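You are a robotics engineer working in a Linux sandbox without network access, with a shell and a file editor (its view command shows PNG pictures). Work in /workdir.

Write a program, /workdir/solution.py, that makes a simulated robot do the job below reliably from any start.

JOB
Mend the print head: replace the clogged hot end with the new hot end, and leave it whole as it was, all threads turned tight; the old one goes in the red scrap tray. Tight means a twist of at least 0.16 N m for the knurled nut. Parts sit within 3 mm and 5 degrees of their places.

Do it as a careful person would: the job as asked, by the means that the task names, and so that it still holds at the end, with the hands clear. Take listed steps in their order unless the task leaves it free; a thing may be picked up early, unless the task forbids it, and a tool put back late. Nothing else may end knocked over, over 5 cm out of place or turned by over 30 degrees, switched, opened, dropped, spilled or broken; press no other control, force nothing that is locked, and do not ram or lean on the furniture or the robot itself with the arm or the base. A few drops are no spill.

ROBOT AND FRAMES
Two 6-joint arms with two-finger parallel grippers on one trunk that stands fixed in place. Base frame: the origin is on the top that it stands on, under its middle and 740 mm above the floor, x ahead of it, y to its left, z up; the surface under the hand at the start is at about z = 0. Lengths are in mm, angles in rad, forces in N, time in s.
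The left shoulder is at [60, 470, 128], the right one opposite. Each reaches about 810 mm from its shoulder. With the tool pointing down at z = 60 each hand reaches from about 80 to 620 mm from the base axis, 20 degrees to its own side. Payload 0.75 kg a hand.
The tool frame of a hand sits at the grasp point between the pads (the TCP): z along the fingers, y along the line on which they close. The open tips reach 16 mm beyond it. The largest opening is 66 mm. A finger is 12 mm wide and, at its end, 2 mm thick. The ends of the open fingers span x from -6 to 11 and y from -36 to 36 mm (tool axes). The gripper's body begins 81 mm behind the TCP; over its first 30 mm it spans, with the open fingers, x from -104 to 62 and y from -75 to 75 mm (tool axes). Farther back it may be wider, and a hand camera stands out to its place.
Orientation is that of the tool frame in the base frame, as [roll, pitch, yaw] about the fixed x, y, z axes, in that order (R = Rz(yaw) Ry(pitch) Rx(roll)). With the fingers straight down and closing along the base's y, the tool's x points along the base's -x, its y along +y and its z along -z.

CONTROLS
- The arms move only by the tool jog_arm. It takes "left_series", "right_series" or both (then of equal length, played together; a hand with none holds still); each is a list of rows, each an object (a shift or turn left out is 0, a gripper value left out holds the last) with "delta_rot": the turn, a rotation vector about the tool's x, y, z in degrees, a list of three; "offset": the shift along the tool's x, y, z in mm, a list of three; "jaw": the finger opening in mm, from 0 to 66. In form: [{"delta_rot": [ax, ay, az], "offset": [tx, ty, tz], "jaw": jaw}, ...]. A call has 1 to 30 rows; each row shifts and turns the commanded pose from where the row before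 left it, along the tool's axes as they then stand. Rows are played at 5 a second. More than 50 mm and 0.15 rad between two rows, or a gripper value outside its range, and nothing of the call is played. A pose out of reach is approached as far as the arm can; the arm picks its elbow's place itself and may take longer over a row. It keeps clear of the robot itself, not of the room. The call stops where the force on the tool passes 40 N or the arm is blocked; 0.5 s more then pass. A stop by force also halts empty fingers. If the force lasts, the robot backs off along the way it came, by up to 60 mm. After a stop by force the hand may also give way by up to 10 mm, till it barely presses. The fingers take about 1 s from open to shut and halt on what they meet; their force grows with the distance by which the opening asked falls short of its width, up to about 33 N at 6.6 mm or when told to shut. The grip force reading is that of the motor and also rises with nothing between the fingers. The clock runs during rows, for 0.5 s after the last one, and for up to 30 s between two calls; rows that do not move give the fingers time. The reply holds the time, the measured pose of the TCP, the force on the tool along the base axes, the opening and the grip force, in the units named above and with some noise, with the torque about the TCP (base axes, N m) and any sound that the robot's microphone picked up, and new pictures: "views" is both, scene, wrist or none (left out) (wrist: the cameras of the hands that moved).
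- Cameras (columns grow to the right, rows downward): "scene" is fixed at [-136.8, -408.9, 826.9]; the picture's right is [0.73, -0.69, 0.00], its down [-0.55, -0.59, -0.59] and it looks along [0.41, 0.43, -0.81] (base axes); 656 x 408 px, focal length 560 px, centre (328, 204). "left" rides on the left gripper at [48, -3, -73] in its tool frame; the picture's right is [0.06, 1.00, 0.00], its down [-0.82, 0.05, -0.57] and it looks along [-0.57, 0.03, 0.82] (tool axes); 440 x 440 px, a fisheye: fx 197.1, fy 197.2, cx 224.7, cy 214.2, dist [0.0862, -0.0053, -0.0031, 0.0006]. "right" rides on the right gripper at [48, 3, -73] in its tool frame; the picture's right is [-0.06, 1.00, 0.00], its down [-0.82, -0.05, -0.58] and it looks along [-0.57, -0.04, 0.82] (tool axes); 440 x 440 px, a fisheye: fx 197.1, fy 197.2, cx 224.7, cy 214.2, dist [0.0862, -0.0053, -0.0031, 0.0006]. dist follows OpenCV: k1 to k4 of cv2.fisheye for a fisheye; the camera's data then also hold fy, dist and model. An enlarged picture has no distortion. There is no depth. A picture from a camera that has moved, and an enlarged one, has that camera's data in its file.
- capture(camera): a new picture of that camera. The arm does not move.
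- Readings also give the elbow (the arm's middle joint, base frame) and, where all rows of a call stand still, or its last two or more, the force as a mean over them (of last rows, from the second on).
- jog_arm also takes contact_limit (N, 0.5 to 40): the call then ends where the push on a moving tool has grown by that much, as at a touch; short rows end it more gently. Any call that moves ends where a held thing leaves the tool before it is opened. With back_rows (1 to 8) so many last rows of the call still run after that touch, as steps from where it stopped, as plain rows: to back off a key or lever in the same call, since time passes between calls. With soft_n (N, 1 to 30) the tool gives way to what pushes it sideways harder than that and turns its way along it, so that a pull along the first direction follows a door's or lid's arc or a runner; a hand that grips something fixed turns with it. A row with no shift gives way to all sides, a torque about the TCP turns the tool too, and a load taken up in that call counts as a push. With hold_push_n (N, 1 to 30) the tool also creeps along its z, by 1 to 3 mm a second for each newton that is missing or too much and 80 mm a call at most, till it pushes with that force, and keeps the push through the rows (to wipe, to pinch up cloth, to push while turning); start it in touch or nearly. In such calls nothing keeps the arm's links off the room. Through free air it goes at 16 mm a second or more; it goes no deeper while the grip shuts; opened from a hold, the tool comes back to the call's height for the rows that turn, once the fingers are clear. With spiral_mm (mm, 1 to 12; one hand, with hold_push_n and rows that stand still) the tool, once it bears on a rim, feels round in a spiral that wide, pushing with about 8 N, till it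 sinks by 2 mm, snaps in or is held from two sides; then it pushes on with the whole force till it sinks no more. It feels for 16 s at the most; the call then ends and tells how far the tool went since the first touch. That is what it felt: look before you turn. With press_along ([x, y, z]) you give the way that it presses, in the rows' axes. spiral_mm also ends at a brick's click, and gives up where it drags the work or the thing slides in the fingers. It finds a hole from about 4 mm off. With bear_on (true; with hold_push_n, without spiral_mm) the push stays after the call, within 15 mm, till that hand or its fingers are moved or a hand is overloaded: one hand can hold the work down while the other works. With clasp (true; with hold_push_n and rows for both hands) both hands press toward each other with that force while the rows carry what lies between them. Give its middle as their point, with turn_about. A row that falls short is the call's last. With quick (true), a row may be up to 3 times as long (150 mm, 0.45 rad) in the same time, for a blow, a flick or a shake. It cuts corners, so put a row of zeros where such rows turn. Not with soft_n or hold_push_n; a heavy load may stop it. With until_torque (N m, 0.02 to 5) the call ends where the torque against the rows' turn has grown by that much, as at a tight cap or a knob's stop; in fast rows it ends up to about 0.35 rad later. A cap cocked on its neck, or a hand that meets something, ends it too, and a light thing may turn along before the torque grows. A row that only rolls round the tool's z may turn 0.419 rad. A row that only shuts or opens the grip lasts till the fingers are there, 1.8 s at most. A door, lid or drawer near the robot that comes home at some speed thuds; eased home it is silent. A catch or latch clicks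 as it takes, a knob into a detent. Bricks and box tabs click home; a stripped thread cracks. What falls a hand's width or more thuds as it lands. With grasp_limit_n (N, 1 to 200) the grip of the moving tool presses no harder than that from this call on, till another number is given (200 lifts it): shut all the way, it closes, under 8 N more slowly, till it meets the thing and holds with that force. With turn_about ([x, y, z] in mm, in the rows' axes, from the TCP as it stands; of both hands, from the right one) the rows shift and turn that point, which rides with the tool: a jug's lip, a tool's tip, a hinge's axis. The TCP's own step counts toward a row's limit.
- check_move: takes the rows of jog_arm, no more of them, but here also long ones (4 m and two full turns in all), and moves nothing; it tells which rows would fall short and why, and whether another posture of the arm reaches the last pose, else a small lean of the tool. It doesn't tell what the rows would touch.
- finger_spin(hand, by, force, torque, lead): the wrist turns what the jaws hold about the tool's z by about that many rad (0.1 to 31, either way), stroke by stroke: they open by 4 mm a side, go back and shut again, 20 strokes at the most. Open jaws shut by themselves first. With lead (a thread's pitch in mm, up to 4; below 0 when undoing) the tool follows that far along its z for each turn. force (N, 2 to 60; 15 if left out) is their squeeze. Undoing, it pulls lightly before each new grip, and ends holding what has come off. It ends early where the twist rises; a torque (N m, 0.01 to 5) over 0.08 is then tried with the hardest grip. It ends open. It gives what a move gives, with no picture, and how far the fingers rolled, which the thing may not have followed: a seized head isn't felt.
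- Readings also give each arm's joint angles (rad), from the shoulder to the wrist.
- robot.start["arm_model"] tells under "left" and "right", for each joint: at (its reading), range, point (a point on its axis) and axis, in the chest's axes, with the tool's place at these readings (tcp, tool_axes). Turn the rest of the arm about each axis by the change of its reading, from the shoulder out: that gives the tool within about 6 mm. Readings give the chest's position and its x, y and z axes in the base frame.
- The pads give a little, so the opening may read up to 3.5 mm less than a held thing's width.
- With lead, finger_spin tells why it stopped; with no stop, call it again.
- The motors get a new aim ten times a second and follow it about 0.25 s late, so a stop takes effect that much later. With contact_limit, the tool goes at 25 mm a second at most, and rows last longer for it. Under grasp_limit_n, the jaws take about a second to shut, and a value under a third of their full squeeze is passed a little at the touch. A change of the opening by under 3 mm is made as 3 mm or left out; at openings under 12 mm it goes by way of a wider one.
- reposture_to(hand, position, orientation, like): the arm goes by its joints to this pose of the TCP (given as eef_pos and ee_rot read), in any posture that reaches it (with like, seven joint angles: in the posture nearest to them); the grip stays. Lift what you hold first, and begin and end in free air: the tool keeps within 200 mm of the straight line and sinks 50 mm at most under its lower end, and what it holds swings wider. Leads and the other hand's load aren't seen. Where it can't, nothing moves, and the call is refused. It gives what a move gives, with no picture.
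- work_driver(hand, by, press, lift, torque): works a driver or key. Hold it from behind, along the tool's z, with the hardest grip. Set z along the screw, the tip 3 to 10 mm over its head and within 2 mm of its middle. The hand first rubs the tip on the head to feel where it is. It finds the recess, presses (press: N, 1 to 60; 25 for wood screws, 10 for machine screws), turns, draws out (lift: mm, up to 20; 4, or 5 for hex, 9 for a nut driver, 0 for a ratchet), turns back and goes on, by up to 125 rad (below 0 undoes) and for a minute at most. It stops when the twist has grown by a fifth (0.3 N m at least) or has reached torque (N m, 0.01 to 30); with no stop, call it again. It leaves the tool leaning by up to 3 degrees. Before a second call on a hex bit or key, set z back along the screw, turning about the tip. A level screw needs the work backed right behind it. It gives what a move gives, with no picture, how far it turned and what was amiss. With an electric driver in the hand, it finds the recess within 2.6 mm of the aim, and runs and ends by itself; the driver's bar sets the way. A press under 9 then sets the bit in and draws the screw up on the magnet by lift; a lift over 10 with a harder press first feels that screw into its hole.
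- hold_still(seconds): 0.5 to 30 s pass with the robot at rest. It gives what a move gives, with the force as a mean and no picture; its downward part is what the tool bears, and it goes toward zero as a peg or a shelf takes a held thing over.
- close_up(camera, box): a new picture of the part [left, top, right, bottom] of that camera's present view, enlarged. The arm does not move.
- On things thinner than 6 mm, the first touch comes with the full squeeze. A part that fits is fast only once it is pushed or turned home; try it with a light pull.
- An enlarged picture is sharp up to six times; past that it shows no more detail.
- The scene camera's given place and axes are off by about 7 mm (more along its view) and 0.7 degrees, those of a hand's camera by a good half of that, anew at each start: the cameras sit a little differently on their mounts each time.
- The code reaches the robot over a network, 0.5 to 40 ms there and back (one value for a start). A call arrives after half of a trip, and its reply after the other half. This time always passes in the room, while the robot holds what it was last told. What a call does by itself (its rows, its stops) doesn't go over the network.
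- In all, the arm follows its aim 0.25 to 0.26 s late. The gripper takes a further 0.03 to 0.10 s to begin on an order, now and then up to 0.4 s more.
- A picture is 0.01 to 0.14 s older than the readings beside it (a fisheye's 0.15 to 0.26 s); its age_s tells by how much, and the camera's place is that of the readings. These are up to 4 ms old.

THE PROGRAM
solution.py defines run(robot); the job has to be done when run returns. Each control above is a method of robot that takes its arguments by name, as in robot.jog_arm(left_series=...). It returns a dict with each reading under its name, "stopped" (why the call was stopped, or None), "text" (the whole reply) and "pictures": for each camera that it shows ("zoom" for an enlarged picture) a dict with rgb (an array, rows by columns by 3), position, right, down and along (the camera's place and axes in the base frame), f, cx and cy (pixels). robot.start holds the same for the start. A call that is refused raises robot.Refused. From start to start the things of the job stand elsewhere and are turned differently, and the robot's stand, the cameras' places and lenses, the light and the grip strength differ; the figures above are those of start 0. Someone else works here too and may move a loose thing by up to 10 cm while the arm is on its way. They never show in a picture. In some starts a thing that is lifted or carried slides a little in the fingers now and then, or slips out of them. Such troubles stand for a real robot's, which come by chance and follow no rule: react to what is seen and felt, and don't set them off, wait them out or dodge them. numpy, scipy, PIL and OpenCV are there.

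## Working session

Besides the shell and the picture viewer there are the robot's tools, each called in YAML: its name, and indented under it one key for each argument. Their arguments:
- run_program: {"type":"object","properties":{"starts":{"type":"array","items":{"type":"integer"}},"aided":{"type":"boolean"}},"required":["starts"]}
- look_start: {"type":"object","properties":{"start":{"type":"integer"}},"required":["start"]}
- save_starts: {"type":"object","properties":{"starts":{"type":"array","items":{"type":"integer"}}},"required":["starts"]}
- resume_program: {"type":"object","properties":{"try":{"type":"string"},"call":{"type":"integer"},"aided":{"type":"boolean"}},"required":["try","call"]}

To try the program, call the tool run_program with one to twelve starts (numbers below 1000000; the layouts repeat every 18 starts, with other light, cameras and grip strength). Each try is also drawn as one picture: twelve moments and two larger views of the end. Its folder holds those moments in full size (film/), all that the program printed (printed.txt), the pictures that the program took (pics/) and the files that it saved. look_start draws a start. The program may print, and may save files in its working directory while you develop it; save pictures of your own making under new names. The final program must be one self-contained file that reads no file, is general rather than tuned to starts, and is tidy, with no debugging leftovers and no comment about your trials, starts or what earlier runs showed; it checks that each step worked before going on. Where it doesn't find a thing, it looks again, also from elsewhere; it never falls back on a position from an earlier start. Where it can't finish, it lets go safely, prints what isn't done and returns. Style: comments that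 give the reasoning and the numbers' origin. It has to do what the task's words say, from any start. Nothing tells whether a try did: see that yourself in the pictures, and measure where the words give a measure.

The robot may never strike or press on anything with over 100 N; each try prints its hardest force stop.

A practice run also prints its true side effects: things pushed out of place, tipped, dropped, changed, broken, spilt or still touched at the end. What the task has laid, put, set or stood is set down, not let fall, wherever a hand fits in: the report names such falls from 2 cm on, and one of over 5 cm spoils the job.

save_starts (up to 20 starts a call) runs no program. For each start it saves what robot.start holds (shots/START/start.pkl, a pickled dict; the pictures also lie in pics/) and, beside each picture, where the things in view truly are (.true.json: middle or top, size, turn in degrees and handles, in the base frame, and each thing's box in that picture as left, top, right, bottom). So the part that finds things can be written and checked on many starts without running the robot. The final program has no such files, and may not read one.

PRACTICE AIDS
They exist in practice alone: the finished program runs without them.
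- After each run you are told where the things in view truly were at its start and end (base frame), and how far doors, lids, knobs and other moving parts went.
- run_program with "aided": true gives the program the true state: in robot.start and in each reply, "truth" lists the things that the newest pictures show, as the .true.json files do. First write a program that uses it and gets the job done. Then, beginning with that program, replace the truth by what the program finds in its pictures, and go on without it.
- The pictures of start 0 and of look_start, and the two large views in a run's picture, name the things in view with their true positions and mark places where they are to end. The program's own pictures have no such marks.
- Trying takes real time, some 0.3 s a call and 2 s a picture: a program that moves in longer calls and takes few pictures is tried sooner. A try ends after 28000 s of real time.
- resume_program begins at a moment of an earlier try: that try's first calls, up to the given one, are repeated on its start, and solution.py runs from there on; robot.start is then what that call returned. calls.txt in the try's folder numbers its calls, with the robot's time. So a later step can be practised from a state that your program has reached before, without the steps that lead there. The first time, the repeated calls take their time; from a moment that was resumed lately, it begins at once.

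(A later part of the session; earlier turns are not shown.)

```bash
cd /workdir && cat src/e_arm.py src/f_parts.py
```

```text
# ---------------------------------------------------------------------------
# One arm with its camera. Its readings are some millimetres and degrees off,
# so every picture of the print head (which is screwed down) teaches a filter
# where the tool truly is. All poses handed to an arm are true ones.
# ---------------------------------------------------------------------------


class Trouble(Exception):
    """A step did not work."""


class Bumped(Trouble):
    """A move through what should be free air was stopped."""


class Unreachable(Trouble):
    """An arm can't get to a pose, or not without touching something."""


class Moved(Trouble):
    """A thing is no longer where it was."""


class Dropped(Trouble):
    """The held thing has left the fingers."""


class Arm:
    # Half the band in which friction holds each joint still, and how far
    # gravity pulls it off its aim (rad), from slow sweeps of the joints.
    FRICTION = np.array([4, 9, 8, 1.5, 1.5, 4]) * 1e-3
    SAG = np.array([0, 11, 11, 0, 0, 0]) * 1e-3
    # The filter's state: six joint offsets (rad), six joint bendings under the
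    # hand's weight, the arm's base (shift, turn), the camera's turn on its
    # mount, and a rest (shift, turn) that holds only near the present posture.
    DOUBT = np.r_[np.radians([2, 1.5, 1.5, 2, 2, 2]), np.radians([0.01, 0.6, 0.6, 1, 1, 0.01]),
                  spread((8, 8, 2), (0.2, 0.2, 1)), np.radians([0.5] * 3), spread(0.8, 0.2)]

    def __init__(self, robot, side):
        self.robot, self.side = robot, side
        self.chain = Chain(robot.start, side)
        self.unlearn()
        self.sag, self.way, self.travel = self.SAG.copy(), np.zeros(6), 0.0
        self.q = self.held = None
        self.note(robot.start)
        self.aim = self.chain.tool(self.q - self.SAG)
        self.lens = View(robot.start["pictures"][side])
        self.mount, self.calibrated = inv(self.reading) @ self.lens.told, False

    def unlearn(self):
        self.state, self.cover = np.zeros(len(self.DOUBT)), np.diag(self.DOUBT ** 2)

    def note(self, reply):
        """Takes in the readings. The pose is read more finely than the joints."""
        self.reply = reply
        self.reading = pose(Rotation.from_euler("xyz", reply[self.side + "_ee_rot"]).as_matrix(),
                            reply[self.side + "_eef_pos"])
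        q = np.array(reply[self.side + "_joint angles"])[Chain.READ] * self.chain.sign
        slopes = self.chain.jacobian(q) * np.array([1, 1, 1, 300, 300, 300])[:, None]
        miss = gap(self.chain.tool(q), self.reading) * [1, 1, 1, 300, 300, 300]
        q = q + np.linalg.solve(slopes.T @ slopes + 300 ** 2 * 0.1 * np.eye(6), slopes.T @ miss)
        if self.q is not None:
            self.travel += np.abs(q - self.q)[:5].max()
        self.q = q
        self.opening = reply[self.side + "_gripper_width"]
        self.force, self.torque = np.array(reply[self.side + "_force"]), np.array(reply[self.side + "_wrist_torque"])
        return reply

    def true_at(self, q, state=None):
        state = self.state if state is None else state
        weight_at = apply(self.chain.tool(q), (-15, 0, -110))
        lever = [f[:3, a] @ np.cross(weight_at - f[:3, 3], -Z) / 400
                 for f, a in zip(self.chain.frames(q), Chain.AXES)]
        tool = self.chain.tool(q + state[:6] + state[6:12] * lever)
        return moved(twist(state[12:18]) @ tool, state[21:27])

    @property
    def tool(self):
        return self.true_at(self.q)

    def camera_at(self, state):
        return self.true_at(self.q, state) @ self.mount @ twist(np.r_[0, 0, 0, state[18:21]])

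    @property
    def camera(self):
        return self.camera_at(self.state)

    @property
    def eye(self):
        """The camera's pose in the tool frame."""
        return inv(self.tool) @ self.camera

    def joints_for(self, target, near):
        """The readings at which the tool truly stands at target."""
        q, asked = near, target
        for _ in range(3):
            asked = moved(asked, gap(self.true_at(q), target)) if q is not near else moved(
                target, gap(self.true_at(q), self.chain.tool(q)))
            q = self.chain.nearest(asked, q)
            if q is None:
                raise Unreachable("a pose is out of the %s arm's reach" % self.side)
        return q

    def expect(self, place):
        """Where a thing at place should show in the camera, how that depends
        on the filter's state, and how sure it is (in the thing's axes)."""
        fade = np.exp(-self.travel / 0.3)
        keep = np.r_[np.ones(21), np.full(6, fade)]
        self.state, self.travel = self.state * keep, 0.0
        self.cover = self.cover * np.outer(keep, keep) + np.diag((1 - keep ** 2) * self.DOUBT ** 2)
        seen = inv(self.camera) @ place
        slopes = np.stack([untwist(inv(seen) @ inv(self.camera_at(self.state + 1e-4 * e)) @ place) / 1e-4
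                           for e in np.eye(len(self.state))], 1)
        return seen, slopes, np.sqrt(np.diag(slopes @ self.cover @ slopes.T))

    def learn(self, place, found):
        """A Kalman step from the fit of a thing that is known to be at place."""
        noise = np.linalg.inv(found.known + 1e-6 * np.eye(6)) + np.diag(spread(0.05, 0.05) ** 2)
        seen, slopes, _ = self.expect(place)
        # The play in the gears may have shifted since the last picture.
        self.cover[21:, 21:] += np.diag(spread(0.3, 0.05) ** 2)
        gain = self.cover @ slopes.T @ np.linalg.inv(slopes @ self.cover @ slopes.T + noise)
        before = self.state
        for _ in range(3):
            miss = untwist(inv(inv(self.camera) @ place) @ found.place)
            self.state = before + gain @ (miss + slopes @ (self.state - before))
        self.cover -= gain @ slopes @ self.cover

    # -- pictures

    def picture(self):
        return View(self.robot.capture(camera=self.side)["pictures"][self.side])

    def close_up(self, points, margin=8):
        """An enlarged picture around points that are given in the camera's
        frame. It has no distortion, so it is kept within 55 degrees (200 pixels)
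        of the lens's axis, where things are not drawn out too much."""
        whole = self.lens
        pixels = whole.pixels(points)
        low = np.clip(pixels.min(0) - margin, whole.centre - 190, whole.centre + 110)
        high = np.clip(pixels.max(0) + margin, low + 70, whole.centre + 190)
        box = [float(v) for v in (*low, *high)]
        return View(self.robot.close_up(camera=self.side, box=box)["pictures"]["zoom"])

    def in_the_way(self):
        """The hand as a body that hides things from its own camera."""
        return fingers(self.opening) + PALM, inv(self.eye)

    def calibrate(self):
        """Finds the camera's place on its mount from the outline of the finger
        tips, which are darker than anything behind them."""
        picture = self.robot.close_up(camera=self.side, box=[125, 110, 325, 310])["pictures"]["zoom"]
        view = View({**picture, "rgb": np.repeat(picture["rgb"].max(2, keepdims=True), 3, 2)})
        tips = fingers(self.opening, "black", -14)
        found = max((fit(view, tips, shift(z=depth) @ inv(self.mount), spread(4, 0.4), search=48)
                     for depth in (-8, -4, 0, 4, 8)), key=lambda f: f.share)
        if found.share > 0.8:
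            self.mount, self.calibrated = inv(found.place), True
            self.unlearn()

    # -- moves

    def play(self, aims, jaw=None, rest=0, **options):
        """Sends aims (poses as the arm reads them) as rows of jog_arm. Returns
        whether a stop that the options ask for came; any other is raised."""
        aims = list(aims) + [aims[-1]] * rest
        for first in range(0, len(aims), 30):
            way = [self.aim] + aims[first:first + 30]
            steps = [untwist(inv(a) @ b) for a, b in zip(way, way[1:])]
            rows = [{"offset": s[:3].round(4).tolist(), "delta_rot": np.degrees(s[3:]).round(5).tolist()} for s in steps]
            if jaw is not None:
                rows[0]["jaw"] = float(np.clip(jaw, 0, 66))
            try:
                stopped = self.note(self.robot.jog_arm(**{self.side + "_series": rows}, **options))["stopped"]
            except self.robot.Refused as refusal:
                raise Unreachable(str(refusal))
            self.aim = way[-1]
            if stopped:
                # After a stop the robot aims at where the tool is read or, after
                # a touch, at the nearest place on the line of the rows.
                line = [a @ twist(part * s) for a, s in zip(way, steps) for part in np.linspace(0, 1, 21)]
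                nearest = min(line, key=lambda aim: np.linalg.norm(aim[:3, 3] - self.reading[:3, 3]))
                self.aim, self.way = nearest if "row's line" in stopped else self.reading, np.zeros(6)
            self.feel_load()
            if stopped:
                if "as was asked" in stopped or "amount asked" in stopped:
                    return True
                raise Bumped(stopped)
        return False

    def feel_load(self):
        """Fingers that have shut 4 mm beyond a thing's width have lost it."""
        thing = self.held
        if thing and self.opening < thing.width - 4:
            thing.last_place, self.held = self.tool @ thing.grip, None
            raise Dropped("the %s slipped out of the fingers" % thing.name)

    def line(self, q, target, speed):
        """Postures, a row apart, on the straight line from posture q to target."""
        start, postures = self.true_at(q), []
        whole = gap(start, target)
        count = int(np.ceil(max(1e-3, np.linalg.norm(whole[:3]) * 5 / speed, np.linalg.norm(whole[3:]) / 0.11)))
        for k in range(1, count + 1):
            q = self.joints_for(moved(start, whole * k / count), q)
            postures.append(q)
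        return postures

    def arc(self, q, goal, speed):
        """Postures, a row apart, with all joints turning evenly from q to goal."""
        rates = np.array([self.chain.jacobian(p) @ (goal - q) for p in np.linspace(q, goal, 7)])
        count = np.ceil(max(1e-3, np.linalg.norm(rates[:, :3], axis=1).max() * 5 / speed,
                            np.linalg.norm(rates[:, 3:], axis=1).max() / 0.11))
        return list(np.linspace(q, goal, int(count) + 1)[1:])

    def follow(self, postures, jaw=None, rest=0, **options):
        """Each joint is aimed ahead by its friction and against its sag, so
        that the tool keeps to the way. What is left over corrects the sag."""
        begun, aims = self.q, []
        for before, q in zip([begun] + postures, postures):
            self.way = np.where(np.abs(q - before) > 0.0007, np.sign(q - before), self.way)
            aims.append(self.chain.tool(q + self.way * self.FRICTION - self.sag))
        if self.play(aims, jaw, rest, **options):
            return False
        left = self.q - postures[-1]
        if rest:
            self.sag += np.clip(left, -0.006, 0.006) * np.where(np.abs(postures[-1] - begun) > 0.004, 0.7, 0)
        return True

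    def go(self, target, speed=60, jaw=None, rest=1, **options):
        """A straight move at speed mm/s; false if a touch ended it."""
        return self.follow(self.line(self.q, target, speed), jaw, rest, **options)

    def press(self, target):
        """A slow move that may end on something. The arm is soft, some 1.5 N for
        each mm that it stays behind; what is left over here is not its sag."""
        sag = self.sag.copy()
        self.go(target, speed=25, rest=2)
        self.sag = sag

    def settle(self, target, point=(0, 0, 0), across=0.7, along=1.5, tries=6):
        """Nudges the joints until a point that rides with the tool is within
        across and along (mm, level and upright) of where target puts it."""
        for attempt in range(tries + 1):
            miss = apply(target, point) - apply(self.tool, point)
            tilt = np.degrees(np.linalg.norm(gap(self.tool, target)[3:]))
            done = np.hypot(*miss[:2]) < across and abs(miss[2]) < along and tilt < 1.0
            if done or attempt == tries:
                return done
            # The wrist has little friction, so the last millimetre or two are
            # left to it: half a degree of tilt does no harm.
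            whole = self.joints_for(target, self.q) - self.q
            slopes = self.chain.jacobian(self.q)
            slopes[:3] += np.cross(slopes[3:].T, target[:3, :3] @ np.array(point, float)).T
            weight = np.r_[1 / across, 1 / across, 1 / along, [1 / np.radians(0.7)] * 3]
            stiff = np.where(np.sign(whole) == self.way, 60, 30000 * self.FRICTION)
            heavy = slopes * weight[:, None]
            # Each move scatters by 0.5 mm, so only three quarters of a miss are made up.
            step = 0.75 * np.linalg.solve(heavy.T @ heavy + np.diag(stiff ** 2.0), heavy.T @ heavy @ whole)
            way = np.where(np.abs(step) > 0.0008, np.sign(step), self.way)
            aim = self.chain.nearest(self.aim, self.q) + step + 0.7 * (way - self.way) * self.FRICTION
            self.way = way
            self.play([self.chain.tool(aim)], rest=1)

    def relax(self):
        """Takes back half of the lead against friction; a joint that keeps it
        all creeps on by some millimetres while the hand rolls."""
        self.play([self.chain.tool(self.chain.nearest(self.aim, self.q) - 0.5 * self.way * self.FRICTION)])
        self.way = 0.5 * self.way

    def roll(self, to, step=23, rest=1, **options):
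        """Turns the last joint alone to an angle; 23 degrees is about the most for a row."""
        degrees = to - np.degrees(self.chain.nearest(self.aim, self.q)[5])
        count = int(np.ceil(abs(degrees) / step + 1e-6))
        aims = [self.aim @ turn("z", degrees * (k + 1) / count) for k in range(count)]
        return self.play(aims, rest=rest, **options)

    def jaws(self, opening):
        self.play([self.aim], opening, rest=2)
        return self.opening

# ---------------------------------------------------------------------------
# The loose parts: how they can lie, and how they can be gripped.
# ---------------------------------------------------------------------------

# The middle of the pads, in the tool frame.
PAD = np.array([3.0, 0.0, 9.0])


def slant(tool):
    """How many degrees a tool points away from straight down."""
    return angle_between(tool[:3, 2], -Z)


class Grasp:
    """A tool pose in a thing's frame, the thing's width there, the opening for
    the way in, and how much room (mm) it is worth to use a better one."""

    def __init__(self, tool, width, opening, cost=0.0):
        self.tool, self.width, self.opening, self.cost = tool, width, opening, cost

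    def cost_at(self, place):
        """A slanting hand has less reach and needs more room: 40 degrees cost 4 mm."""
        return self.cost + slant(place @ self.tool) ** 2 / 400


def pinches(frames, width, cost=0.0, back=0.0, pitches=range(0, 360, 10)):
    """Grasps that close along the y of some frames, with the pads' middle back mm
    short of them: turned about that line, with the camera on either side, and
    opened by 8 mm a side or, where there is less room, by 4.5."""
    return [Grasp(frame @ turn("y", pitch) @ turn("z", flip) @ shift(*-PAD) @ shift(z=-back), width, opening, cost + extra)
            for frame in frames for pitch in pitches for flip in (0, 180)
            for opening, extra in {round(width + 9): 2, min(66, round(width + 16)): 0}.items()]


class Thing:
    """A loose part. Its place is None while it is held or lost; grip is its pose
    in the tool frame while it is held, and width the opening that holds it."""

    # The turns in which it lies still, each with the count of quarter turns
    # that it is from the right way up.
    RESTS = [(0, np.eye(4))]
    # Whether it is round about its z; how far (mm) a guess of its height may be
    # off, and how far (degrees) one of its tilt, where it leans on something.
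    ROUND, RISE, LEAN = False, 2.5, 5

    def __init__(self, name, solids, marks):
        """marks: the materials by which it is found, with their least areas (mm2)."""
        self.name, self.solids, self.marks = name, solids, marks
        self.points = sprinkle(solids, 8)
        self.middle = (self.points.min(0) + self.points.max(0)) / 2
        self.radius = np.linalg.norm(self.points - self.middle, axis=1).max()
        self.place = self.last_place = self.grip = None
        self.width = 0.0

    def lying(self, spot, azimuth, rest):
        """Its pose in a rest, with its middle over a spot."""
        turned = turn("z", azimuth) @ rest
        return spot @ shift(*-apply(turned, self.middle)[:2], -apply(turned, self.points)[:, 2].min()) @ turned

    def rest_at(self, place):
        return max(self.RESTS, key=lambda pair: pair[1][2, :3] @ place[2, :3])

    def flat(self, place):
        """A pose turned about its middle into the nearest rest."""
        up, middle = place[:3, :3] @ self.rest_at(place)[1][2, :3], shift(*self.middle)
        swing = unit(np.cross(up, Z) + 1e-9) * np.radians(angle_between(up, Z))
        return moved(place @ middle, np.r_[0, 0, 0, swing]) @ inv(middle)

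    def doubt(self, place, tilt):
        """How far a guess may be off, in the part's own axes."""
        upright = np.abs(place[2, :3])
        turns = tilt + (6 - tilt) * upright
        return spread(4 + (self.RISE - 4) * upright, np.r_[turns[:2], 0.1] if self.ROUND else turns)

    def squared(self, grip):
        """A round thing's frame is turned so that the tool points along its x,
        which is down when it lies on its side."""
        return grip @ turn("z", heading(grip[2, :3])) if self.ROUND else grip

    def grasps(self):
        """All grasps at which the shut fingers meet the thing where they are meant to."""
        jaws = functools.lru_cache(None)(lambda width: fingers(width + 2) + PALM)
        return [g for g in self.pinches() if distance(self.points, [(jaws(g.width), g.tool)]).min() > -0.5]

    @functools.lru_cache(None)
    def laying(self, quarters):
        """The grasps from which it can be laid so many quarter turns from the right way up."""
        found = []
        for place in (self.lying(np.eye(4), 0, rest) for count, rest in self.RESTS if count == quarters):
            for g in self.grasps:
                tool = place @ inv(self.squared(inv(g.tool)))
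                if slant(tool) < 55 and over_table(tool, round(g.width + 14)) > 3.5:
                    found.append(Grasp(g.tool, g.width, g.opening, g.cost + slant(tool) ** 2 / 400))
        return found


class Nut(Thing):
    RESTS = [(0, np.eye(4)), (1, turn("y", 90)), (2, turn("y", 180))]
    # It is too small for its distance and tilt to be seen well, and seldom leans.
    ROUND, RISE, LEAN = True, 1.0, 0.5
    # The height over its seat from which it is free of its guide.
    FREE = THREAD + 2
    # It is held on the roll axis, with the finger tips just over the lower edge
    # of its knurl: they then pass over the tube coupler on the extruder.
    TO_SEAT = FROM_SEAT = [Grasp(shift(z=21.5) @ turn("z", way) @ DOWN, 24, 38) for way in range(0, 360, 30)]
    started = False

    def pinches(self):
        # The second kind keeps the tips off the table when it lies upside down.
        return [grasp for height, back, cost in ((10, 3, 0), (7.5, 6, 1))
                for grasp in pinches([shift(z=height) @ turn("z", way) for way in range(0, 360, 30)], 24, cost, back,
                                     range(0, 181, 10))]


class Extruder(Thing):
    RESTS = [(0, np.eye(4)), (1, turn("x", 90)), (1, turn("x", -90)), (2, turn("x", 180)), (2, turn("y", 90)), (2, turn("y", -90))]
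    FREE = STUD_TOP - DECK
    # It is too long for the jaws; across motor and wheel it is balanced. The
    # second grasp leaves the last joint near its end at the print head.
    TO_SEAT = FROM_SEAT = [Grasp(shift(7, 0, 34) @ turn("z", way) @ DOWN @ shift(-3.5), 55.5, 66, cost)
                           for way, cost in ((90, 0), (-90, 1))]

    def pinches(self):
        """Across motor and wheel, across an end, or between top and bottom beside the coupler."""
        return (pinches([shift(7, 0, 20) @ turn("z", 90)], 55.5, 0, 4)
                + pinches([shift(0, y, 18) @ turn("z", 90) for y in (27, -27)], 38, 4)
                + pinches([shift(0, y, 16.5) @ turn("x", 90) for y in (21, -21)], 33, 2))


def neck_grasp(way, opening, cost=0.0):
    """From the side, 16 degrees toward the nozzle and with the camera on that
    side: the hand is then nearly upright over a lying hot end, and its camera
    clears the table when the hot end stands in the carriage."""
    return Grasp(shift(z=12.3) @ turn("z", way) @ turn("y", 106) @ shift(*-PAD), 15.5, opening, cost)


class HotEnd(Thing):
    # It lies on the rims of its flange and its last fin.
    RESTS = [(0, turn("y", 84.2))]
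    ROUND, FREE = True, 59.0
    TO_SEAT = [neck_grasp(way, opening, abs(way) / 15 + (34 - opening) / 4) for way in (0, 15, -15) for opening in (34, 25)]
    FROM_SEAT = [neck_grasp(90, 30)]

    def pinches(self):
        """Round the middle of the fins, their lower end, the sock or the neck."""
        return [grasp for along, width, cost, back in ((-14, 21.5, 0, 0), (-23, 21.5, 1, 0), (-43, 14.5, 4, 1.5), (12.3, 15.5, 3, 0))
                for grasp in pinches([shift(z=along) @ turn("z", way) for way in range(-39, 40, 13)], width, cost, back,
                                     range(50, 131, 8))]
```

```bash
cd /workdir && cat src/g_bench.py
```

```text
# ---------------------------------------------------------------------------
# The bench: what stands where, and how it is found.
# ---------------------------------------------------------------------------


def levelled(place):
    """The same place and heading, flat on the table."""
    return shift(*place[:2, 3]) @ turn("z", heading(place[:3, 0]))


def corners(solids, place):
    return apply(place, np.vstack([s.corners for s in solids]))


def head_guesses(view, camera):
    """Places for the print head: two orange patches as far apart as its nuts.
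    Each pair comes twice, since the rail may be on either side."""
    scale = (1 - 121 / camera[2, 3]) ** 2
    nuts = [view.on_level(camera, pixel, 121) for pixel, area in view.patches(camera, "orange") if 250 < area * scale < 1400]
    return [shift(*(a + b)[:2] / 2) @ turn("z", heading(a - b) - 90) for a in nuts for b in nuts
            if abs(np.linalg.norm(a - b) - 56) < 9 and np.linalg.norm(a[:2]) < 550]


def bare_table(view, camera):
    """The pixels that show bare table: wide, smooth areas of about the colour
    of the widest. Shadows have soft edges and so belong to it; paper is a third
    brighter and is cut off by its own edge."""
    soft = cv2.GaussianBlur(view.tones, (0, 0), 1.0)
    edges = np.sqrt(sum(np.sum(np.gradient(soft * [3, 1, 1], axis=k) ** 2, 2) for k in (0, 1)))
    pixels = np.stack(np.meshgrid(*map(np.arange, view.size)), -1)
    near = view.holds(pixels, 3) & (np.linalg.norm(view.on_level(camera, pixels, 0) - (220, 0, 0), axis=2) < 520)
    grey = near & (np.linalg.norm(soft[..., 1:], axis=2) < 0.4) & (view.smooth.min(2) > 40)
    if not grey.any():
        return grey
    smooth = grey & (edges < max(0.03, 3.5 * np.percentile(edges[grey], 30)))
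    labels, count = ndimage.label(ndimage.binary_opening(smooth, np.ones((3, 3))))
    if not count:
        return smooth
    numbers = np.arange(1, count + 1)
    sizes = ndimage.sum(smooth, labels, numbers)
    tones = np.stack([ndimage.median(soft[..., k], labels, numbers) for k in range(3)], 1)
    off = tones - tones[np.argmax(sizes)]
    alike = (off[:, 0] > -0.2) & (off[:, 0] < 0.08) & (np.linalg.norm(off[:, 1:], axis=1) < 0.09)
    return ndimage.binary_dilation(np.r_[False, alike & (sizes > 400)][labels], iterations=2)


class Bench:
    """The print head, the loose parts, the leaflet and a map of the table."""

    CELL, CORNER = 4.0, np.array([-40.0, -480.0])
    UNSEEN, FREE, TAKEN = 0, 1, 2
    # What else lies on the table (the parts of another kit) is about this high.
    CLUTTER = 35.0

    def __init__(self):
        self.head, self.leaflet, self.kept = None, [], []
        self.nuts = [Nut("knurled nut", NUT, {"orange": 120}) for _ in range(2)]
        self.extruder = Extruder("extruder", EXTRUDER, {"teal": 150, "black": 700})
        self.old, self.new = HotEnd("clogged hot end", CLOGGED, {"black": 350}), HotEnd("new hot end", HOT_END, {"blue": 60})
        self.tray = Thing("scrap tray", TRAY, {"red": 3000})
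        self.things = self.nuts + [self.extruder, self.tray, self.old, self.new]
        self.map = np.zeros((150, 225), int)
        self.cells = np.stack(np.meshgrid(*map(np.arange, self.map.shape), [0], indexing="ij"), -1)[:, :, 0] * self.CELL
        self.cells[..., :2] += self.CORNER
        # How far each cell is from clutter: now, and as it was at the outset.
        self.to_clutter = self.to_kit = np.full(self.map.shape, 99.0)

    def seat(self, thing):
        """Where a part sits in the whole print head."""
        if thing in self.nuts:
            return self.head @ shift(0, STUD * (2 * self.nuts.index(thing) - 1), DECK + 33)
        return self.head @ shift(z=DECK)

    def height(self, thing, place):
        """How high over its seat a part is at a place; None unless it is in its
        guide, within 2 mm and 3 degrees. Only the extruder has a front."""
        if place is not None and thing is not self.tray:
            off = inv(self.seat(thing)) @ place
            if (np.hypot(*off[:2, 3]) < 2 and -3 < off[2, 3] < thing.FREE + 3 and angle_between(off[:3, 2], Z) < 3
                    and (thing.ROUND or abs(heading(off[:3, 0])) < 3)):
                return off[2, 3]

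    def guided(self, thing):
        return self.height(thing, thing.place) is not None

    def seated(self, thing):
        return self.guided(thing) and self.height(thing, thing.place) < 2

    def bodies(self, without=()):
        """Solids and place of all that stands still."""
        fixed = [(TRUNK, np.eye(4))] + self.leaflet
        if self.head is not None and "head" not in without:
            fixed += [(FRAME, self.head), (STAND, self.head)]
        return fixed + [(t.solids, t.place) for t in self.things if t.place is not None and t not in without]

    def seen_by(self, arm, without=()):
        """The same in an arm's camera, with the hand and what it holds."""
        bodies = [(solids, inv(arm.camera) @ place) for solids, place in self.bodies(without)] + [arm.in_the_way()]
        if arm.held and arm.held not in without:
            bodies.append((arm.held.solids, inv(arm.eye) @ arm.held.grip))
        return bodies

    def on_map(self, values, points):
        index = np.round((points[..., :2] - self.CORNER) / self.CELL).astype(int)
        return values[tuple(np.moveaxis(np.clip(index, 0, np.array(self.map.shape) - 1), -1, 0))]

    def chart(self, arm, view):
        """Enters in the map what a picture shows of the table."""
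        points = apply(inv(arm.camera), self.cells)
        pixels = view.pixels(points)
        bare = view.read(bare_table(view, arm.camera).astype(np.float32), pixels) > 0.5
        stuff, _ = first_hit(self.seen_by(arm), unit(points.reshape(-1, 3)))
        # Known things and the hand hide the table, give or take three cells.
        hidden = ndimage.binary_dilation((stuff != "table").reshape(self.map.shape), iterations=3)
        # Rays over 50 degrees from upright would draw small things out too far.
        steep = np.linalg.norm(self.cells[..., :2] - arm.camera[:2, 3], axis=2) < 1.2 * arm.camera[2, 3]
        shown = view.holds(pixels, 8) & steep
        self.map[shown & ~hidden & ~bare] = self.TAKEN
        self.map[shown & bare & (stuff == "table").reshape(self.map.shape)] = self.FREE
        self.tidy()

    def tidy(self):
        """Strikes from the map all specks, and the patches that lie wholly within
        28 mm of known things: those are their own shadows and fringes."""
        patches, _ = ndimage.label(ndimage.binary_opening(self.map == self.TAKEN, np.ones((2, 2))))
        apart = distance(self.cells[patches > 0] + 10 * Z, self.bodies()) > 28
        taken = np.isin(patches, patches[patches > 0][apart])
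        self.map[(self.map == self.TAKEN) & ~taken] = self.UNSEEN
        self.to_clutter = np.minimum(ndimage.distance_transform_edt(~taken) * self.CELL, 99.0)

    def put(self, thing, place):
        """Notes a thing's place; clutter that the map had there was the thing."""
        thing.place = thing.last_place = place
        level = self.cells[self.map == self.TAKEN] + apply(place, thing.middle)[2] * Z
        self.map[self.map == self.TAKEN] = np.where(distance(level, [(thing.solids, place)]) < 12, self.UNSEEN, self.TAKEN)
        self.tidy()

    def find_leaflet(self):
        """The leaflet, an A3 sheet, stands behind the head and leans away from it.
        Its foot is the longest line with free table before it and none behind."""
        depths, along = np.arange(50, 420, 2.0), np.arange(-600, 600, self.CELL)
        lines = np.stack(np.meshgrid(depths, along, [0], indexing="ij"), -1)[:, :, 0]
        most = 25
        for degrees in range(-36, 37):
            frame = self.head @ turn("z", degrees)
            state = self.on_map(self.map, apply(frame, lines))
            free, taken = state == self.FREE, state == self.TAKEN
            # 4 and 8 mm before a line, and 4 and 24 mm behind it.
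            foot = np.sum(free[:-16] & free[2:-14] & taken[6:-10] & taken[16:], 1)
            row = np.argmax(ndimage.gaussian_filter1d(foot.astype(float), 1)) + 4
            if foot[row - 4] > most:
                most, covered = foot[row - 4], (1.0 * taken - free)[row + 4:row + 14].mean(0)
                # The map has every edge two pixels, here 6 mm, too far out.
                place = frame @ shift(depths[row] + 6)
        if most > 25:
            # Where an end of it is hidden, all places that fit as well are kept clear.
            score = np.convolve(covered, np.ones(int(SHEET / self.CELL)), "same")
            middles = along[score > score.max() - 2]
            ends = middles.min() - SHEET / 2, middles.max() + SHEET / 2
            self.leaflet = [([Solid("label", *[[(x, y, z) for x, z in LEAFLET] for y in ends], traced=False)], place)]
            self.map[distance(self.cells, self.leaflet) < 10] = self.UNSEEN
            self.tidy()

    def off_trunk(self, points):
        return distance(points, [(TRUNK, np.eye(4))]).min()

    def room(self, points, without=()):
        """The least distance of some points from all that is on the table."""
        clutter = np.maximum(self.on_map(self.to_clutter, points), points[:, 2] - self.CLUTTER)
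        return min(distance(points, self.bodies(without)).min(), clutter.min())

    def free_spots(self, radius):
        """Places on the table, seen to be bare, for a thing of some radius: the
        roomiest first and, of like ones, those near the print head. The strip
        along the table's edge is left out; the lane beside the head, where a hand
        comes in level, and the ground round the new hot end come last."""
        cells = self.cells[::3, ::3].reshape(-1, 3)
        seen = ndimage.distance_transform_edt(self.map == self.FREE)[::3, ::3].ravel() * self.CELL
        room = np.minimum(seen + 10, distance(cells + 5 * Z, self.bodies() + self.kept)) - radius
        x, y, _ = apply(inv(self.head), cells).T
        score = np.minimum(room, 35) - 0.05 * np.hypot(x, y) - 25 * (x > -75 - radius)
        if self.new.place is not None:
            score += np.minimum(distance(cells + 14 * Z, [(HOT_END, self.new.place)]) - radius, 55)
        good = (room > 14) & (cells[:, 0] > 45 + radius) & (np.hypot(x, y) < 340) & (cells[:, 0] < 430)
        return [shift(*cell) for cell in cells[good][np.argsort(-score[good])]]

    # -- looking

    def sight_head(self, arm, view=None):
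        """Teaches an arm where it is from a picture of the print head."""
        seen, _, doubt = arm.expect(self.head)
        parts = [self.extruder] if self.seated(self.extruder) else []
        solids = FRAME + (placed(EXTRUDER, inv(self.head) @ self.extruder.place) if parts else [])
        view = view or arm.close_up(corners(solids, seen))
        reach = 2.5 * np.linalg.norm(doubt[:3]) * view.focal[0] / np.linalg.norm(seen[:3, 3])
        found = fit(view, solids, seen, 2 * doubt + spread(1, 0.3), self.seen_by(arm, parts + ["head"]),
                    search=min(3 * round(reach / 3), 60) if reach > 9 else 0)
        if found.share < 0.55 or found.count < 40:
            return False
        arm.learn(self.head, found)
        return True

    def seen_in_guide(self, arm, thing):
        """Whether an enlarged picture shows a part in its guide; if so, that is
        noted. One camera tells its height to about 2.5 mm."""
        seat = self.seat(thing)
        heights = [inv(arm.camera) @ seat @ shift(z=height) for height in np.arange(0, min(thing.FREE, 40) + 1, 5)]
        view = arm.close_up(corners(thing.solids, heights[0]), margin=30)
        others = self.seen_by(arm, [thing])
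        found = max((fit(view, thing.solids, seen, spread((0.5, 0.5, 3), 0.3), others, reaches=(8, 5, 3, 3)) for seen in heights),
                    key=lambda f: f.merit)
        off = (inv(seat) @ arm.camera @ found.place)[:3, 3]
        if found.share < 0.6 or np.hypot(*off[:2]) > 2 or off[2] < -3:
            return False
        thing.place = thing.last_place = seat @ shift(z=off[2] * (off[2] > 2.5))
        return True

    def measure(self, arm, thing, place):
        """Fits a thing that is near place in an enlarged picture, and in a second
        one if it was far off the first one's middle. It lies flat, unless a
        leaning pose fits clearly better."""
        others = self.seen_by(arm, [thing])
        for _ in range(2):
            view = arm.close_up(corners(thing.solids, inv(arm.camera) @ place), margin=14)
            fits = [(weight, refine(view, thing.solids, inv(arm.camera) @ guess, thing.doubt(guess, tilt), others))
                    for tilt, (weight, guess) in {thing.LEAN: (0.88, place), 0.5: (1.0, thing.flat(place))}.items()]
            found = max(fits, key=lambda pair: pair[0] * pair[1].merit)[1]
            found.place, before = arm.camera @ found.place, place
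            place = found.place
            if found.share < 0.4 or np.linalg.norm(gap(before, place)[:3]) < 8:
                break
        return found

    def supported(self, thing, place):
        """Whether a thing at a place would neither float nor sink in, give or take 8 mm."""
        points, bodies = apply(place, thing.points), self.bodies([thing])
        return (-8 < points[:, 2].min() and min(points[:, 2].min(), distance(points, bodies).min()) < 8
                and distance(apply(place, thing.middle), bodies) > 0)

    def confirm(self, arm, thing, place, share=0.55):
        """Whether a thing is seen at about a place; if so, that is noted."""
        found = self.measure(arm, thing, place)
        if found.share < share or found.count < 30 or not self.supported(thing, found.place):
            return False
        self.put(thing, found.place)
        return True

    def leads(self, camera, view, thing, others):
        """Up to six patches of a thing's colours, the nearest to its last place
        first, as pixel and material. The other kit's parts are passed over."""
        near, found = (self.head if thing.last_place is None else thing.last_place)[:3, 3], []
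        for stuff, least in thing.marks.items():
            for pixel, area in view.patches(camera, stuff, others):
                point = view.on_level(camera, pixel, 12)
                if (area > least and point[0] > -90 and np.linalg.norm(point) < 600 and self.on_map(self.to_kit, point) > 0
                        and distance(point, self.leaflet) > -5):
                    found.append((np.linalg.norm(point - near), pixel, stuff))
        return [lead[1:] for lead in sorted(found, key=lambda lead: lead[0])[:6]]

    def guesses(self, camera, view, thing, pixel, stuff):
        """For each rest, on each top that a pixel's ray may end on (the table, the
        tray's floor, the plate, the deck, the extruder): the poses, 15 degrees
        apart, that put a thing's material there."""
        mark, bodies = np.mean([s.middle for s in thing.solids if s.stuff == stuff], 0), self.bodies([thing])
        for level in (0, 4, 12, DECK, DECK + 33):
            point = view.on_level(camera, pixel, level + 12)
            if level and not (distance(point - 14 * Z, bodies) < 3 and distance(point - 6 * Z, bodies) > 0):
                continue
            for _, rest in thing.RESTS:
                azimuths = [0] if thing.ROUND and abs(rest[2, 2]) > 0.9 else range(0, 360, 15)
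                places = [thing.lying(shift(z=level), azimuth, rest) for azimuth in azimuths]
                yield [shift(*view.on_level(camera, pixel, apply(p, mark)[2]) - apply(p, mark)) @ p for p in places]

    def spot(self, arm, view, thing):
        """Searches a whole picture for a thing, however it lies, and notes its place
        if it is there. An enlarged picture decides among the likeliest poses."""
        camera, others, groups = arm.camera, self.seen_by(arm, [thing]), []

        def fitted(picture, seen, search=0):
            return fit(picture, thing.solids, seen, thing.doubt(camera @ seen, thing.LEAN), others, search, (8, 5, 3, 3))

        for lead in self.leads(camera, view, thing, others):
            fits = [fitted(view, start.place) for places in self.guesses(camera, view, thing, *lead)
                    for start in best((slide(view, thing.solids, inv(camera) @ p, others, 0.4 * thing.radius) for p in places), 2)]
            groups.append(best((f for f in fits if f.share > 0.45 and self.supported(thing, camera @ f.place)), 6))
        for fits in sorted(filter(None, groups), key=lambda fits: -fits[0].worth)[:3]:
            zoom = arm.close_up(corners(thing.solids, fits[0].place), margin=14)
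            found = best(fitted(zoom, f.place, 18) for f in fits)[0]
            if self.confirm(arm, thing, camera @ found.place, 0.65):
                return True
        return False
```

```bash
cd /workdir && cat src/h_hands.py
```

```text
# ---------------------------------------------------------------------------
# Handling: ways through free air, finding, picking up and setting down.
# ---------------------------------------------------------------------------


# The middle of the pads, in the tool frame.
PAD = np.array([3.0, 0.0, 9.0])


class Grasp:
    """A tool pose in a thing's frame, the thing's width there, the opening for
    the way in, and how much room (mm) it is worth to use a better one."""

    def __init__(self, tool, width, opening, cost=0.0):
        self.tool, self.width, self.opening, self.cost = tool, width, opening, cost


class Hands:
    HOVER = 70.0
    # Tool places from which a wrist camera overlooks the work, best first.
    LOOKOUTS = [("right", (200, -150, 260)), ("left", (210, 150, 260)), ("right", (270, -20, 240)),
                ("left", (300, 110, 250)), ("right", (150, -20, 240)), ("right", (260, -250, 240))]

    def __init__(self, robot):
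        self.arms = {side: Arm(robot, side) for side in ("right", "left")}
        self.right = self.arms["right"]
        self.bench = Bench()
        self.working = None

    # -- ways

    def outline(self, arm, opening=None):
        """Points on a hand and its load, in the tool frame."""
        points = hand_points(round(arm.opening if opening is None else opening))
        return np.vstack([points, apply(arm.held.grip, arm.held.points)]) if arm.held else points

    def ease(self, arm, q):
        """How far (mm) a posture is from a bad one: the upper arm at the wall,
        which is 525 mm to the right of the print head; the arm folded back over
        its own base; a wrist so straight that it can't follow rows."""
        wall = -565 if self.bench.head is None else self.bench.head[1, 3] - 525
        elbow = arm.chain.shoulder[1] + arm.chain.upper * np.sin(q[1]) * np.sin(q[0])
        return min(elbow - wall, 300 * (q[1] + 0.85), 300 * (q[4] - 0.2))

    def posture(self, arm, target):
        """The posture for a tool pose, with 30 mm of ease and 0.12 rad left in each joint."""
        return next((q for q in arm.chain.postures(target, 0.12) if self.ease(arm, q) > 30), None)

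    def column(self, arm, q):
        """A posture and those straight above it, 20 mm apart, while they are easy."""
        foot, postures = arm.true_at(q), [q]
        for rise in np.arange(20, 360 - foot[2, 3], 20):
            try:
                above = arm.joints_for(shift(z=rise) @ foot, postures[-1])
            except Unreachable:
                break
            if self.ease(arm, above) < min(20, self.ease(arm, q)) or np.abs(above - postures[-1]).max() > 0.3:
                break
            postures.append(above)
        return postures

    def hubs(self, arm, ends):
        """Postures to pass through: over the print head, where there is room to
        roll, and over the ends of a way, but well out from the trunk."""
        places = [arm.true_at(q)[:2, 3] for q in ends]
        places = [(max(x, 200), y) for x, y in places] + ([] if self.bench.head is None else [self.bench.head[:2, 3]])
        found = [self.posture(arm, shift(x, y, z) @ DOWN) for x, y in places for z in (130, 200, 270)]
        return [np.r_[q[:5], end[5]] for q in found if q is not None for end in ends]

    def route(self, arm, goal, free):
        """The quickest chain of postures to goal: straight up, across by turning
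        the joints evenly, and straight down. A link is only tested once it is on
        the quickest chain that is left."""
        up, down = self.column(arm, arm.q), self.column(arm, goal)[::-1]
        nodes = np.array(up + self.hubs(arm, [arm.q, goal]) + down)
        cost = 0.3 + np.linalg.norm((nodes[:, None] - nodes) * [2, 2, 2, 1, 1, 1], axis=2)
        blocked = [not free(q) for q in nodes]
        cost[blocked] = cost[:, blocked] = 0
        passed = {(k, k + 1) for k in [*range(len(up) - 1), *range(len(nodes) - len(down), len(nodes) - 1)]}
        for link in passed:
            cost[link] = 0.1
        while True:
            before, chain = dijkstra(cost, indices=0, return_predecessors=True)[1], [len(nodes) - 1]
            if before[-1] < 0:
                raise Unreachable("the %s arm finds no free way" % arm.side)
            while chain[0]:
                chain.insert(0, before[chain[0]])
            for a, b in zip(chain, chain[1:]):
                if (a, b) not in passed and not all(map(free, arm.arc(nodes[a], nodes[b], 100))):
                    cost[a, b] = 0
                    break
                passed.add((a, b))
            else:
                return list(nodes[chain])

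    def travel(self, arm, target, jaw=None, speed=150):
        """Takes a hand to target, passing everything by 15 mm and the trunk, whose
        place is less well known, by 25. The other hand makes room."""
        if self.working not in (None, arm):
            self.rest(self.working)
        self.working = arm
        goal = self.posture(arm, target)
        if goal is None:
            raise Unreachable("a pose is out of the %s arm's reach" % arm.side)
        goal, points = arm.joints_for(target, goal), self.outline(arm, max(arm.opening, jaw or 0))
        ease = min(15, self.ease(arm, arm.q) - 3, self.ease(arm, goal) - 3)

        def free(q):
            passing = apply(arm.true_at(q), points)
            return (self.ease(arm, q) > ease and passing[:, 2].min() > 15 and self.bench.room(passing) > 15
                    and self.bench.off_trunk(passing) > 25)

        chain = self.route(arm, goal, free)
        way = [q for a, b in zip(chain, chain[1:]) for q in arm.arc(a, b, speed)]
        # The fingers open only once they are clear.
        clear = next((k for k, q in enumerate(way) if jaw is None or free(q)), 0)
        if clear:
            arm.follow(way[:clear])
        arm.follow(way[clear:], jaw, rest=2)

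    def rest(self, arm):
        """Takes an arm off the work, to above the leaflets and to its own side."""
        self.working = None
        self.travel(arm, shift(380, np.sign(arm.chain.shoulder[1]) * 420, 320) @ DOWN, speed=200)
        self.working = None

    # -- finding

    def look_from(self, side, place):
        arm = self.arms[side]
        self.travel(arm, shift(*place) @ DOWN, jaw=66, speed=200)
        if not arm.calibrated:
            arm.calibrate()
        return arm, arm.picture()

    def find_head(self, arm, view):
        bench, fits = self.bench, []
        seats = [shift(0, side * STUD, DECK + 33) for side in (1, -1)]
        whole = FRAME + placed(EXTRUDER, shift(z=DECK)) + placed(NUT, seats[0]) + placed(NUT, seats[1])
        for guess in head_guesses(view, arm.camera):
            fits.append(fit(view, whole, inv(arm.camera) @ guess, spread(8, 4), [arm.in_the_way()], search=9))
        found = max(fits, key=lambda f: f.share, default=None)
        if found is None or found.share < 0.7:
            return False
        # The picture tells how the camera is tilted; with that known, the
        # head's place is taken anew and the arm's base is put back on its own.
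        bench.head = levelled(arm.camera @ found.place)
        arm.learn(bench.head, found)
        bench.head = levelled(inv(twist(arm.state[12:18] * [1, 1, 0, 0, 0, 1])) @ bench.head)
        arm.state[[12, 13, 17]] = 0
        for thing in bench.nuts + [bench.extruder, bench.old]:
            thing.place = bench.seat(thing)
        return True

    def survey(self):
        """Finds the print head, the tray, the new hot end and the leaflet."""
        bench, sides, found = self.bench, set(), False
        self.rest(self.arms["left"])
        for side, place in self.LOOKOUTS:
            arm, view = self.look_from(side, place)
            if bench.head is None and not self.find_head(arm, view):
                continue
            bench.sight_head(arm, view)
            bench.sight_head(arm)
            for thing in (bench.tray, bench.new):
                if thing.place is None:
                    bench.spot(arm, view, thing)
            bench.chart(arm, view)
            sides.add(side)
            found = self.right.calibrated and bench.tray.place is not None and bench.new.place is not None
            if found and len(sides) == 2 and self.arms["left"].calibrated:
                break
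        if not found:
            raise Trouble("the print head, the scrap tray or the new hot end is not to be seen")
        bench.find_leaflet()

    def find(self, thing):
        """Looks for a thing from above where it was last, then from all lookouts."""
        thing.place, views = None, list(self.LOOKOUTS)
        if thing.last_place is not None:
            x, y, _ = apply(thing.last_place, thing.points.mean(0))
            sides = sorted(self.arms, key=lambda side: self.arms[side] is not self.working)
            views = [(side, (np.clip(x + 20, 150, 290), y, 200)) for side in sides] + views
        for side, place in views:
            try:
                arm, view = self.look_from(side, place)
            except Unreachable:
                continue
            self.bench.sight_head(arm, view)
            if self.bench.spot(arm, view, thing):
                self.bench.chart(arm, view)
                return
        raise Trouble("the %s is not to be seen" % thing.name)

    # -- picking up

    def way_in(self, arm, thing, place, grasp):
        """The least room that a hand has on its way to a grasp; none if the arm
        doesn't reach. The finger tips may come within a millimetre of the table.
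        Room at the trunk counts a third, since its place is less well known."""
        ways = [place @ grasp.tool @ shift(z=-back) for back in (0, 15, 35, self.HOVER)]
        if any(self.posture(arm, tool) is None for tool in ways[::3]):
            return -np.inf
        points = np.vstack([apply(tool, hand_points(grasp.opening)) for tool in ways])
        return min(self.bench.room(points, [thing, *self.bench.under(thing)]), 2 * points[:, 2].min(),
                   self.bench.off_trunk(points) / 3)

    def choose(self, thing, place, grasps, arms, spare=2):
        """The arm and grasp with the most room (up to 8 mm) for their cost, or
        None if no hand would pass with so many mm to spare."""
        best, choice = -np.inf, None
        for grasp in sorted(grasps, key=lambda g: g.cost):
            for arm in (arm for arm in arms if arm.calibrated):
                worth = (arm is self.working) - grasp.cost
                if worth + 8 > best:
                    room = self.way_in(arm, thing, place, grasp)
                    if room > spare and worth + min(room, 8) > best:
                        best, choice = worth + min(room, 8), (arm, grasp)
        return choice

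    def approach(self, arm, thing, grasp):
        """Brings the open fingers round a thing, looking at it twice on the way.
        False if it is no longer where it was."""
        bench = self.bench
        self.travel(arm, thing.place @ grasp.tool @ shift(z=-self.HOVER), jaw=grasp.opening)
        for back in (22, 0):
            if bench.seated(thing):
                if not bench.sight_head(arm):
                    raise Trouble("the print head is not to be made out")
            else:
                found = bench.measure(arm, thing, thing.place, thing.DOUBT)
                strayed = np.abs(apply(found.place, thing.points) - apply(thing.place, thing.points)).max()
                if found.share < 0.55:
                    thing.place = None
                    return False
                bench.put(thing, found.place)
                if strayed > 12 or self.way_in(arm, thing, thing.place, grasp) < 0.5:
                    return False
            target = thing.place @ grasp.tool @ shift(z=-back)
            if not back:
                arm.settle(target @ shift(z=-22), PAD, 1.2, 2.5, tries=4)
            if not arm.go(target, **({} if back else {"contact_limit": 18})):
                arm.go(target @ shift(z=-30))
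                return False
        arm.settle(target, PAD, 1.0, 1.0)
        return True

    def take(self, arm, thing, grasp):
        """Notes that the shut fingers hold a thing. They have centred it and
        turned it square to themselves; the rest is as it lay."""
        off = untwist(inv(arm.tool) @ thing.place @ grasp.tool) * [1, 0, 1, 0, 1, 0]
        thing.grip, thing.width = twist(off) @ inv(grasp.tool), grasp.width
        thing.last_place, thing.place, arm.held = thing.place, None, thing

    def pick(self, thing, grasps, arms, lift=30):
        """Picks a thing up and returns the arm that holds it."""
        for _ in range(6):
            if thing.place is None:
                self.find(thing)
            choice = self.choose(thing, thing.place, grasps, arms)
            if choice is None:
                thing.place = None
                raise Unreachable("there is no room to grip the %s" % thing.name)
            arm, grasp = choice
            try:
                if not self.approach(arm, thing, grasp):
                    continue
            except Unreachable:
                grasps = [g for g in grasps if np.linalg.norm(gap(g.tool, grasp.tool)[3:]) > 0.3]
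                continue
            if abs(arm.jaws(0) - grasp.width) < 2.5:
                self.take(arm, thing, grasp)
                if not arm.go(shift(z=lift) @ arm.tool, speed=40, contact_limit=25):
                    raise Bumped("the %s is caught on something" % thing.name)
                return arm
            arm.jaws(grasp.opening)
            arm.go(arm.tool @ shift(z=-self.HOVER))
        raise Trouble("the %s can't be gripped" % thing.name)

    def check_grip(self, arm):
        """Measures how the held thing sits. It may have stayed, have slid along
        the pads, or have also turned about the line on which they close. One
        camera sees that turn poorly, so a freer fit has to be clearly better."""
        thing, pad = arm.held, shift(*PAD)
        solids, seen = placed(thing.solids, inv(pad) @ thing.grip), inv(arm.eye) @ pad
        view = arm.close_up(corners(solids, seen), margin=20)
        others = self.bench.seen_by(arm, [thing])
        fits = [(1.0, fit(view, solids, seen, spread(0.3, 0.3), others, reaches=(5, 3, 3))),
                (0.95, fit(view, solids, seen, spread((3, 0.3, 2), 0.5), others, search=30, reaches=(5, 3, 3)))]
        fits += [(0.8, fit(view, solids, seen @ turn("y", way), spread((3, 0.3, 3), (0.5, 5, 0.5)), others, search=30))
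                 for way in (0, 10, -10)]
        found = max(fits, key=lambda pair: pair[0] * pair[1].merit)[1]
        if found.share < 0.45:
            return False
        thing.grip = arm.eye @ found.place @ inv(pad) @ thing.grip
        return True

    # -- setting down

    def release(self, arm, back=45):
        thing = arm.held
        thing.place = thing.last_place = arm.tool @ thing.grip
        arm.held, here = None, arm.tool
        arm.jaws(thing.width + 14)
        arm.go(here @ shift(z=-back))

    def fits(self, arm, thing, grip, place):
        """Whether a hand can set a thing down at a place and let go of it, 8 mm
        from all else and 25 mm from the trunk, whose place is less well known."""
        bench = self.bench
        tools = [shift(z=rise) @ place @ inv(grip) for rise in (0, self.HOVER, 25)]
        if any(self.posture(arm, tool) is None for tool in tools[:2]):
            return False
        points = np.vstack([hand_points(round(thing.width + 14)), apply(grip, thing.points)])
        return (bench.off_trunk(apply(tools[0], points)) > 25
                and all(bench.room(apply(tool, points), [thing, *bench.under(thing)]) > 8 for tool in tools))

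    def lay(self, arm, places):
        """Sets the held thing down on the first of some places (a function that
        lists them anew from the map) that the hand can reach and that is still
        free when it gets there."""
        thing, bench = arm.held, self.bench

        def fits(place):
            return self.fits(arm, thing, thing.grip, place)

        for _ in range(5):
            place = next(filter(fits, places()), None)
            if place is None:
                break
            self.travel(arm, shift(z=self.HOVER) @ place @ inv(thing.grip), speed=120)
            view, planned = arm.picture(), place
            for tray in bench.under(thing):
                within = inv(tray.place) @ place
                if not bench.spot(arm, view, tray):
                    raise Moved("the scrap tray has gone")
                place = tray.place @ within
            bench.chart(arm, view)
            self.check_grip(arm)
            if np.linalg.norm(gap(planned, place)[:3]) > 15 or not fits(place):
                continue
            tool = place @ inv(thing.grip)
            arm.go(shift(z=10) @ tool)
            arm.settle(shift(z=10) @ tool, PAD, 2.0, 1.5, tries=3)
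            # The arm is soft: it has touched down once it stays behind its aim.
            for depth in (2, 5, 8, 11):
                arm.press(shift(z=-depth) @ tool)
                if arm.tool[2, 3] > tool[2, 3] - depth + 1.5:
                    break
            self.release(arm)
            return
        raise Trouble("there is no free place for the %s" % thing.name)
```

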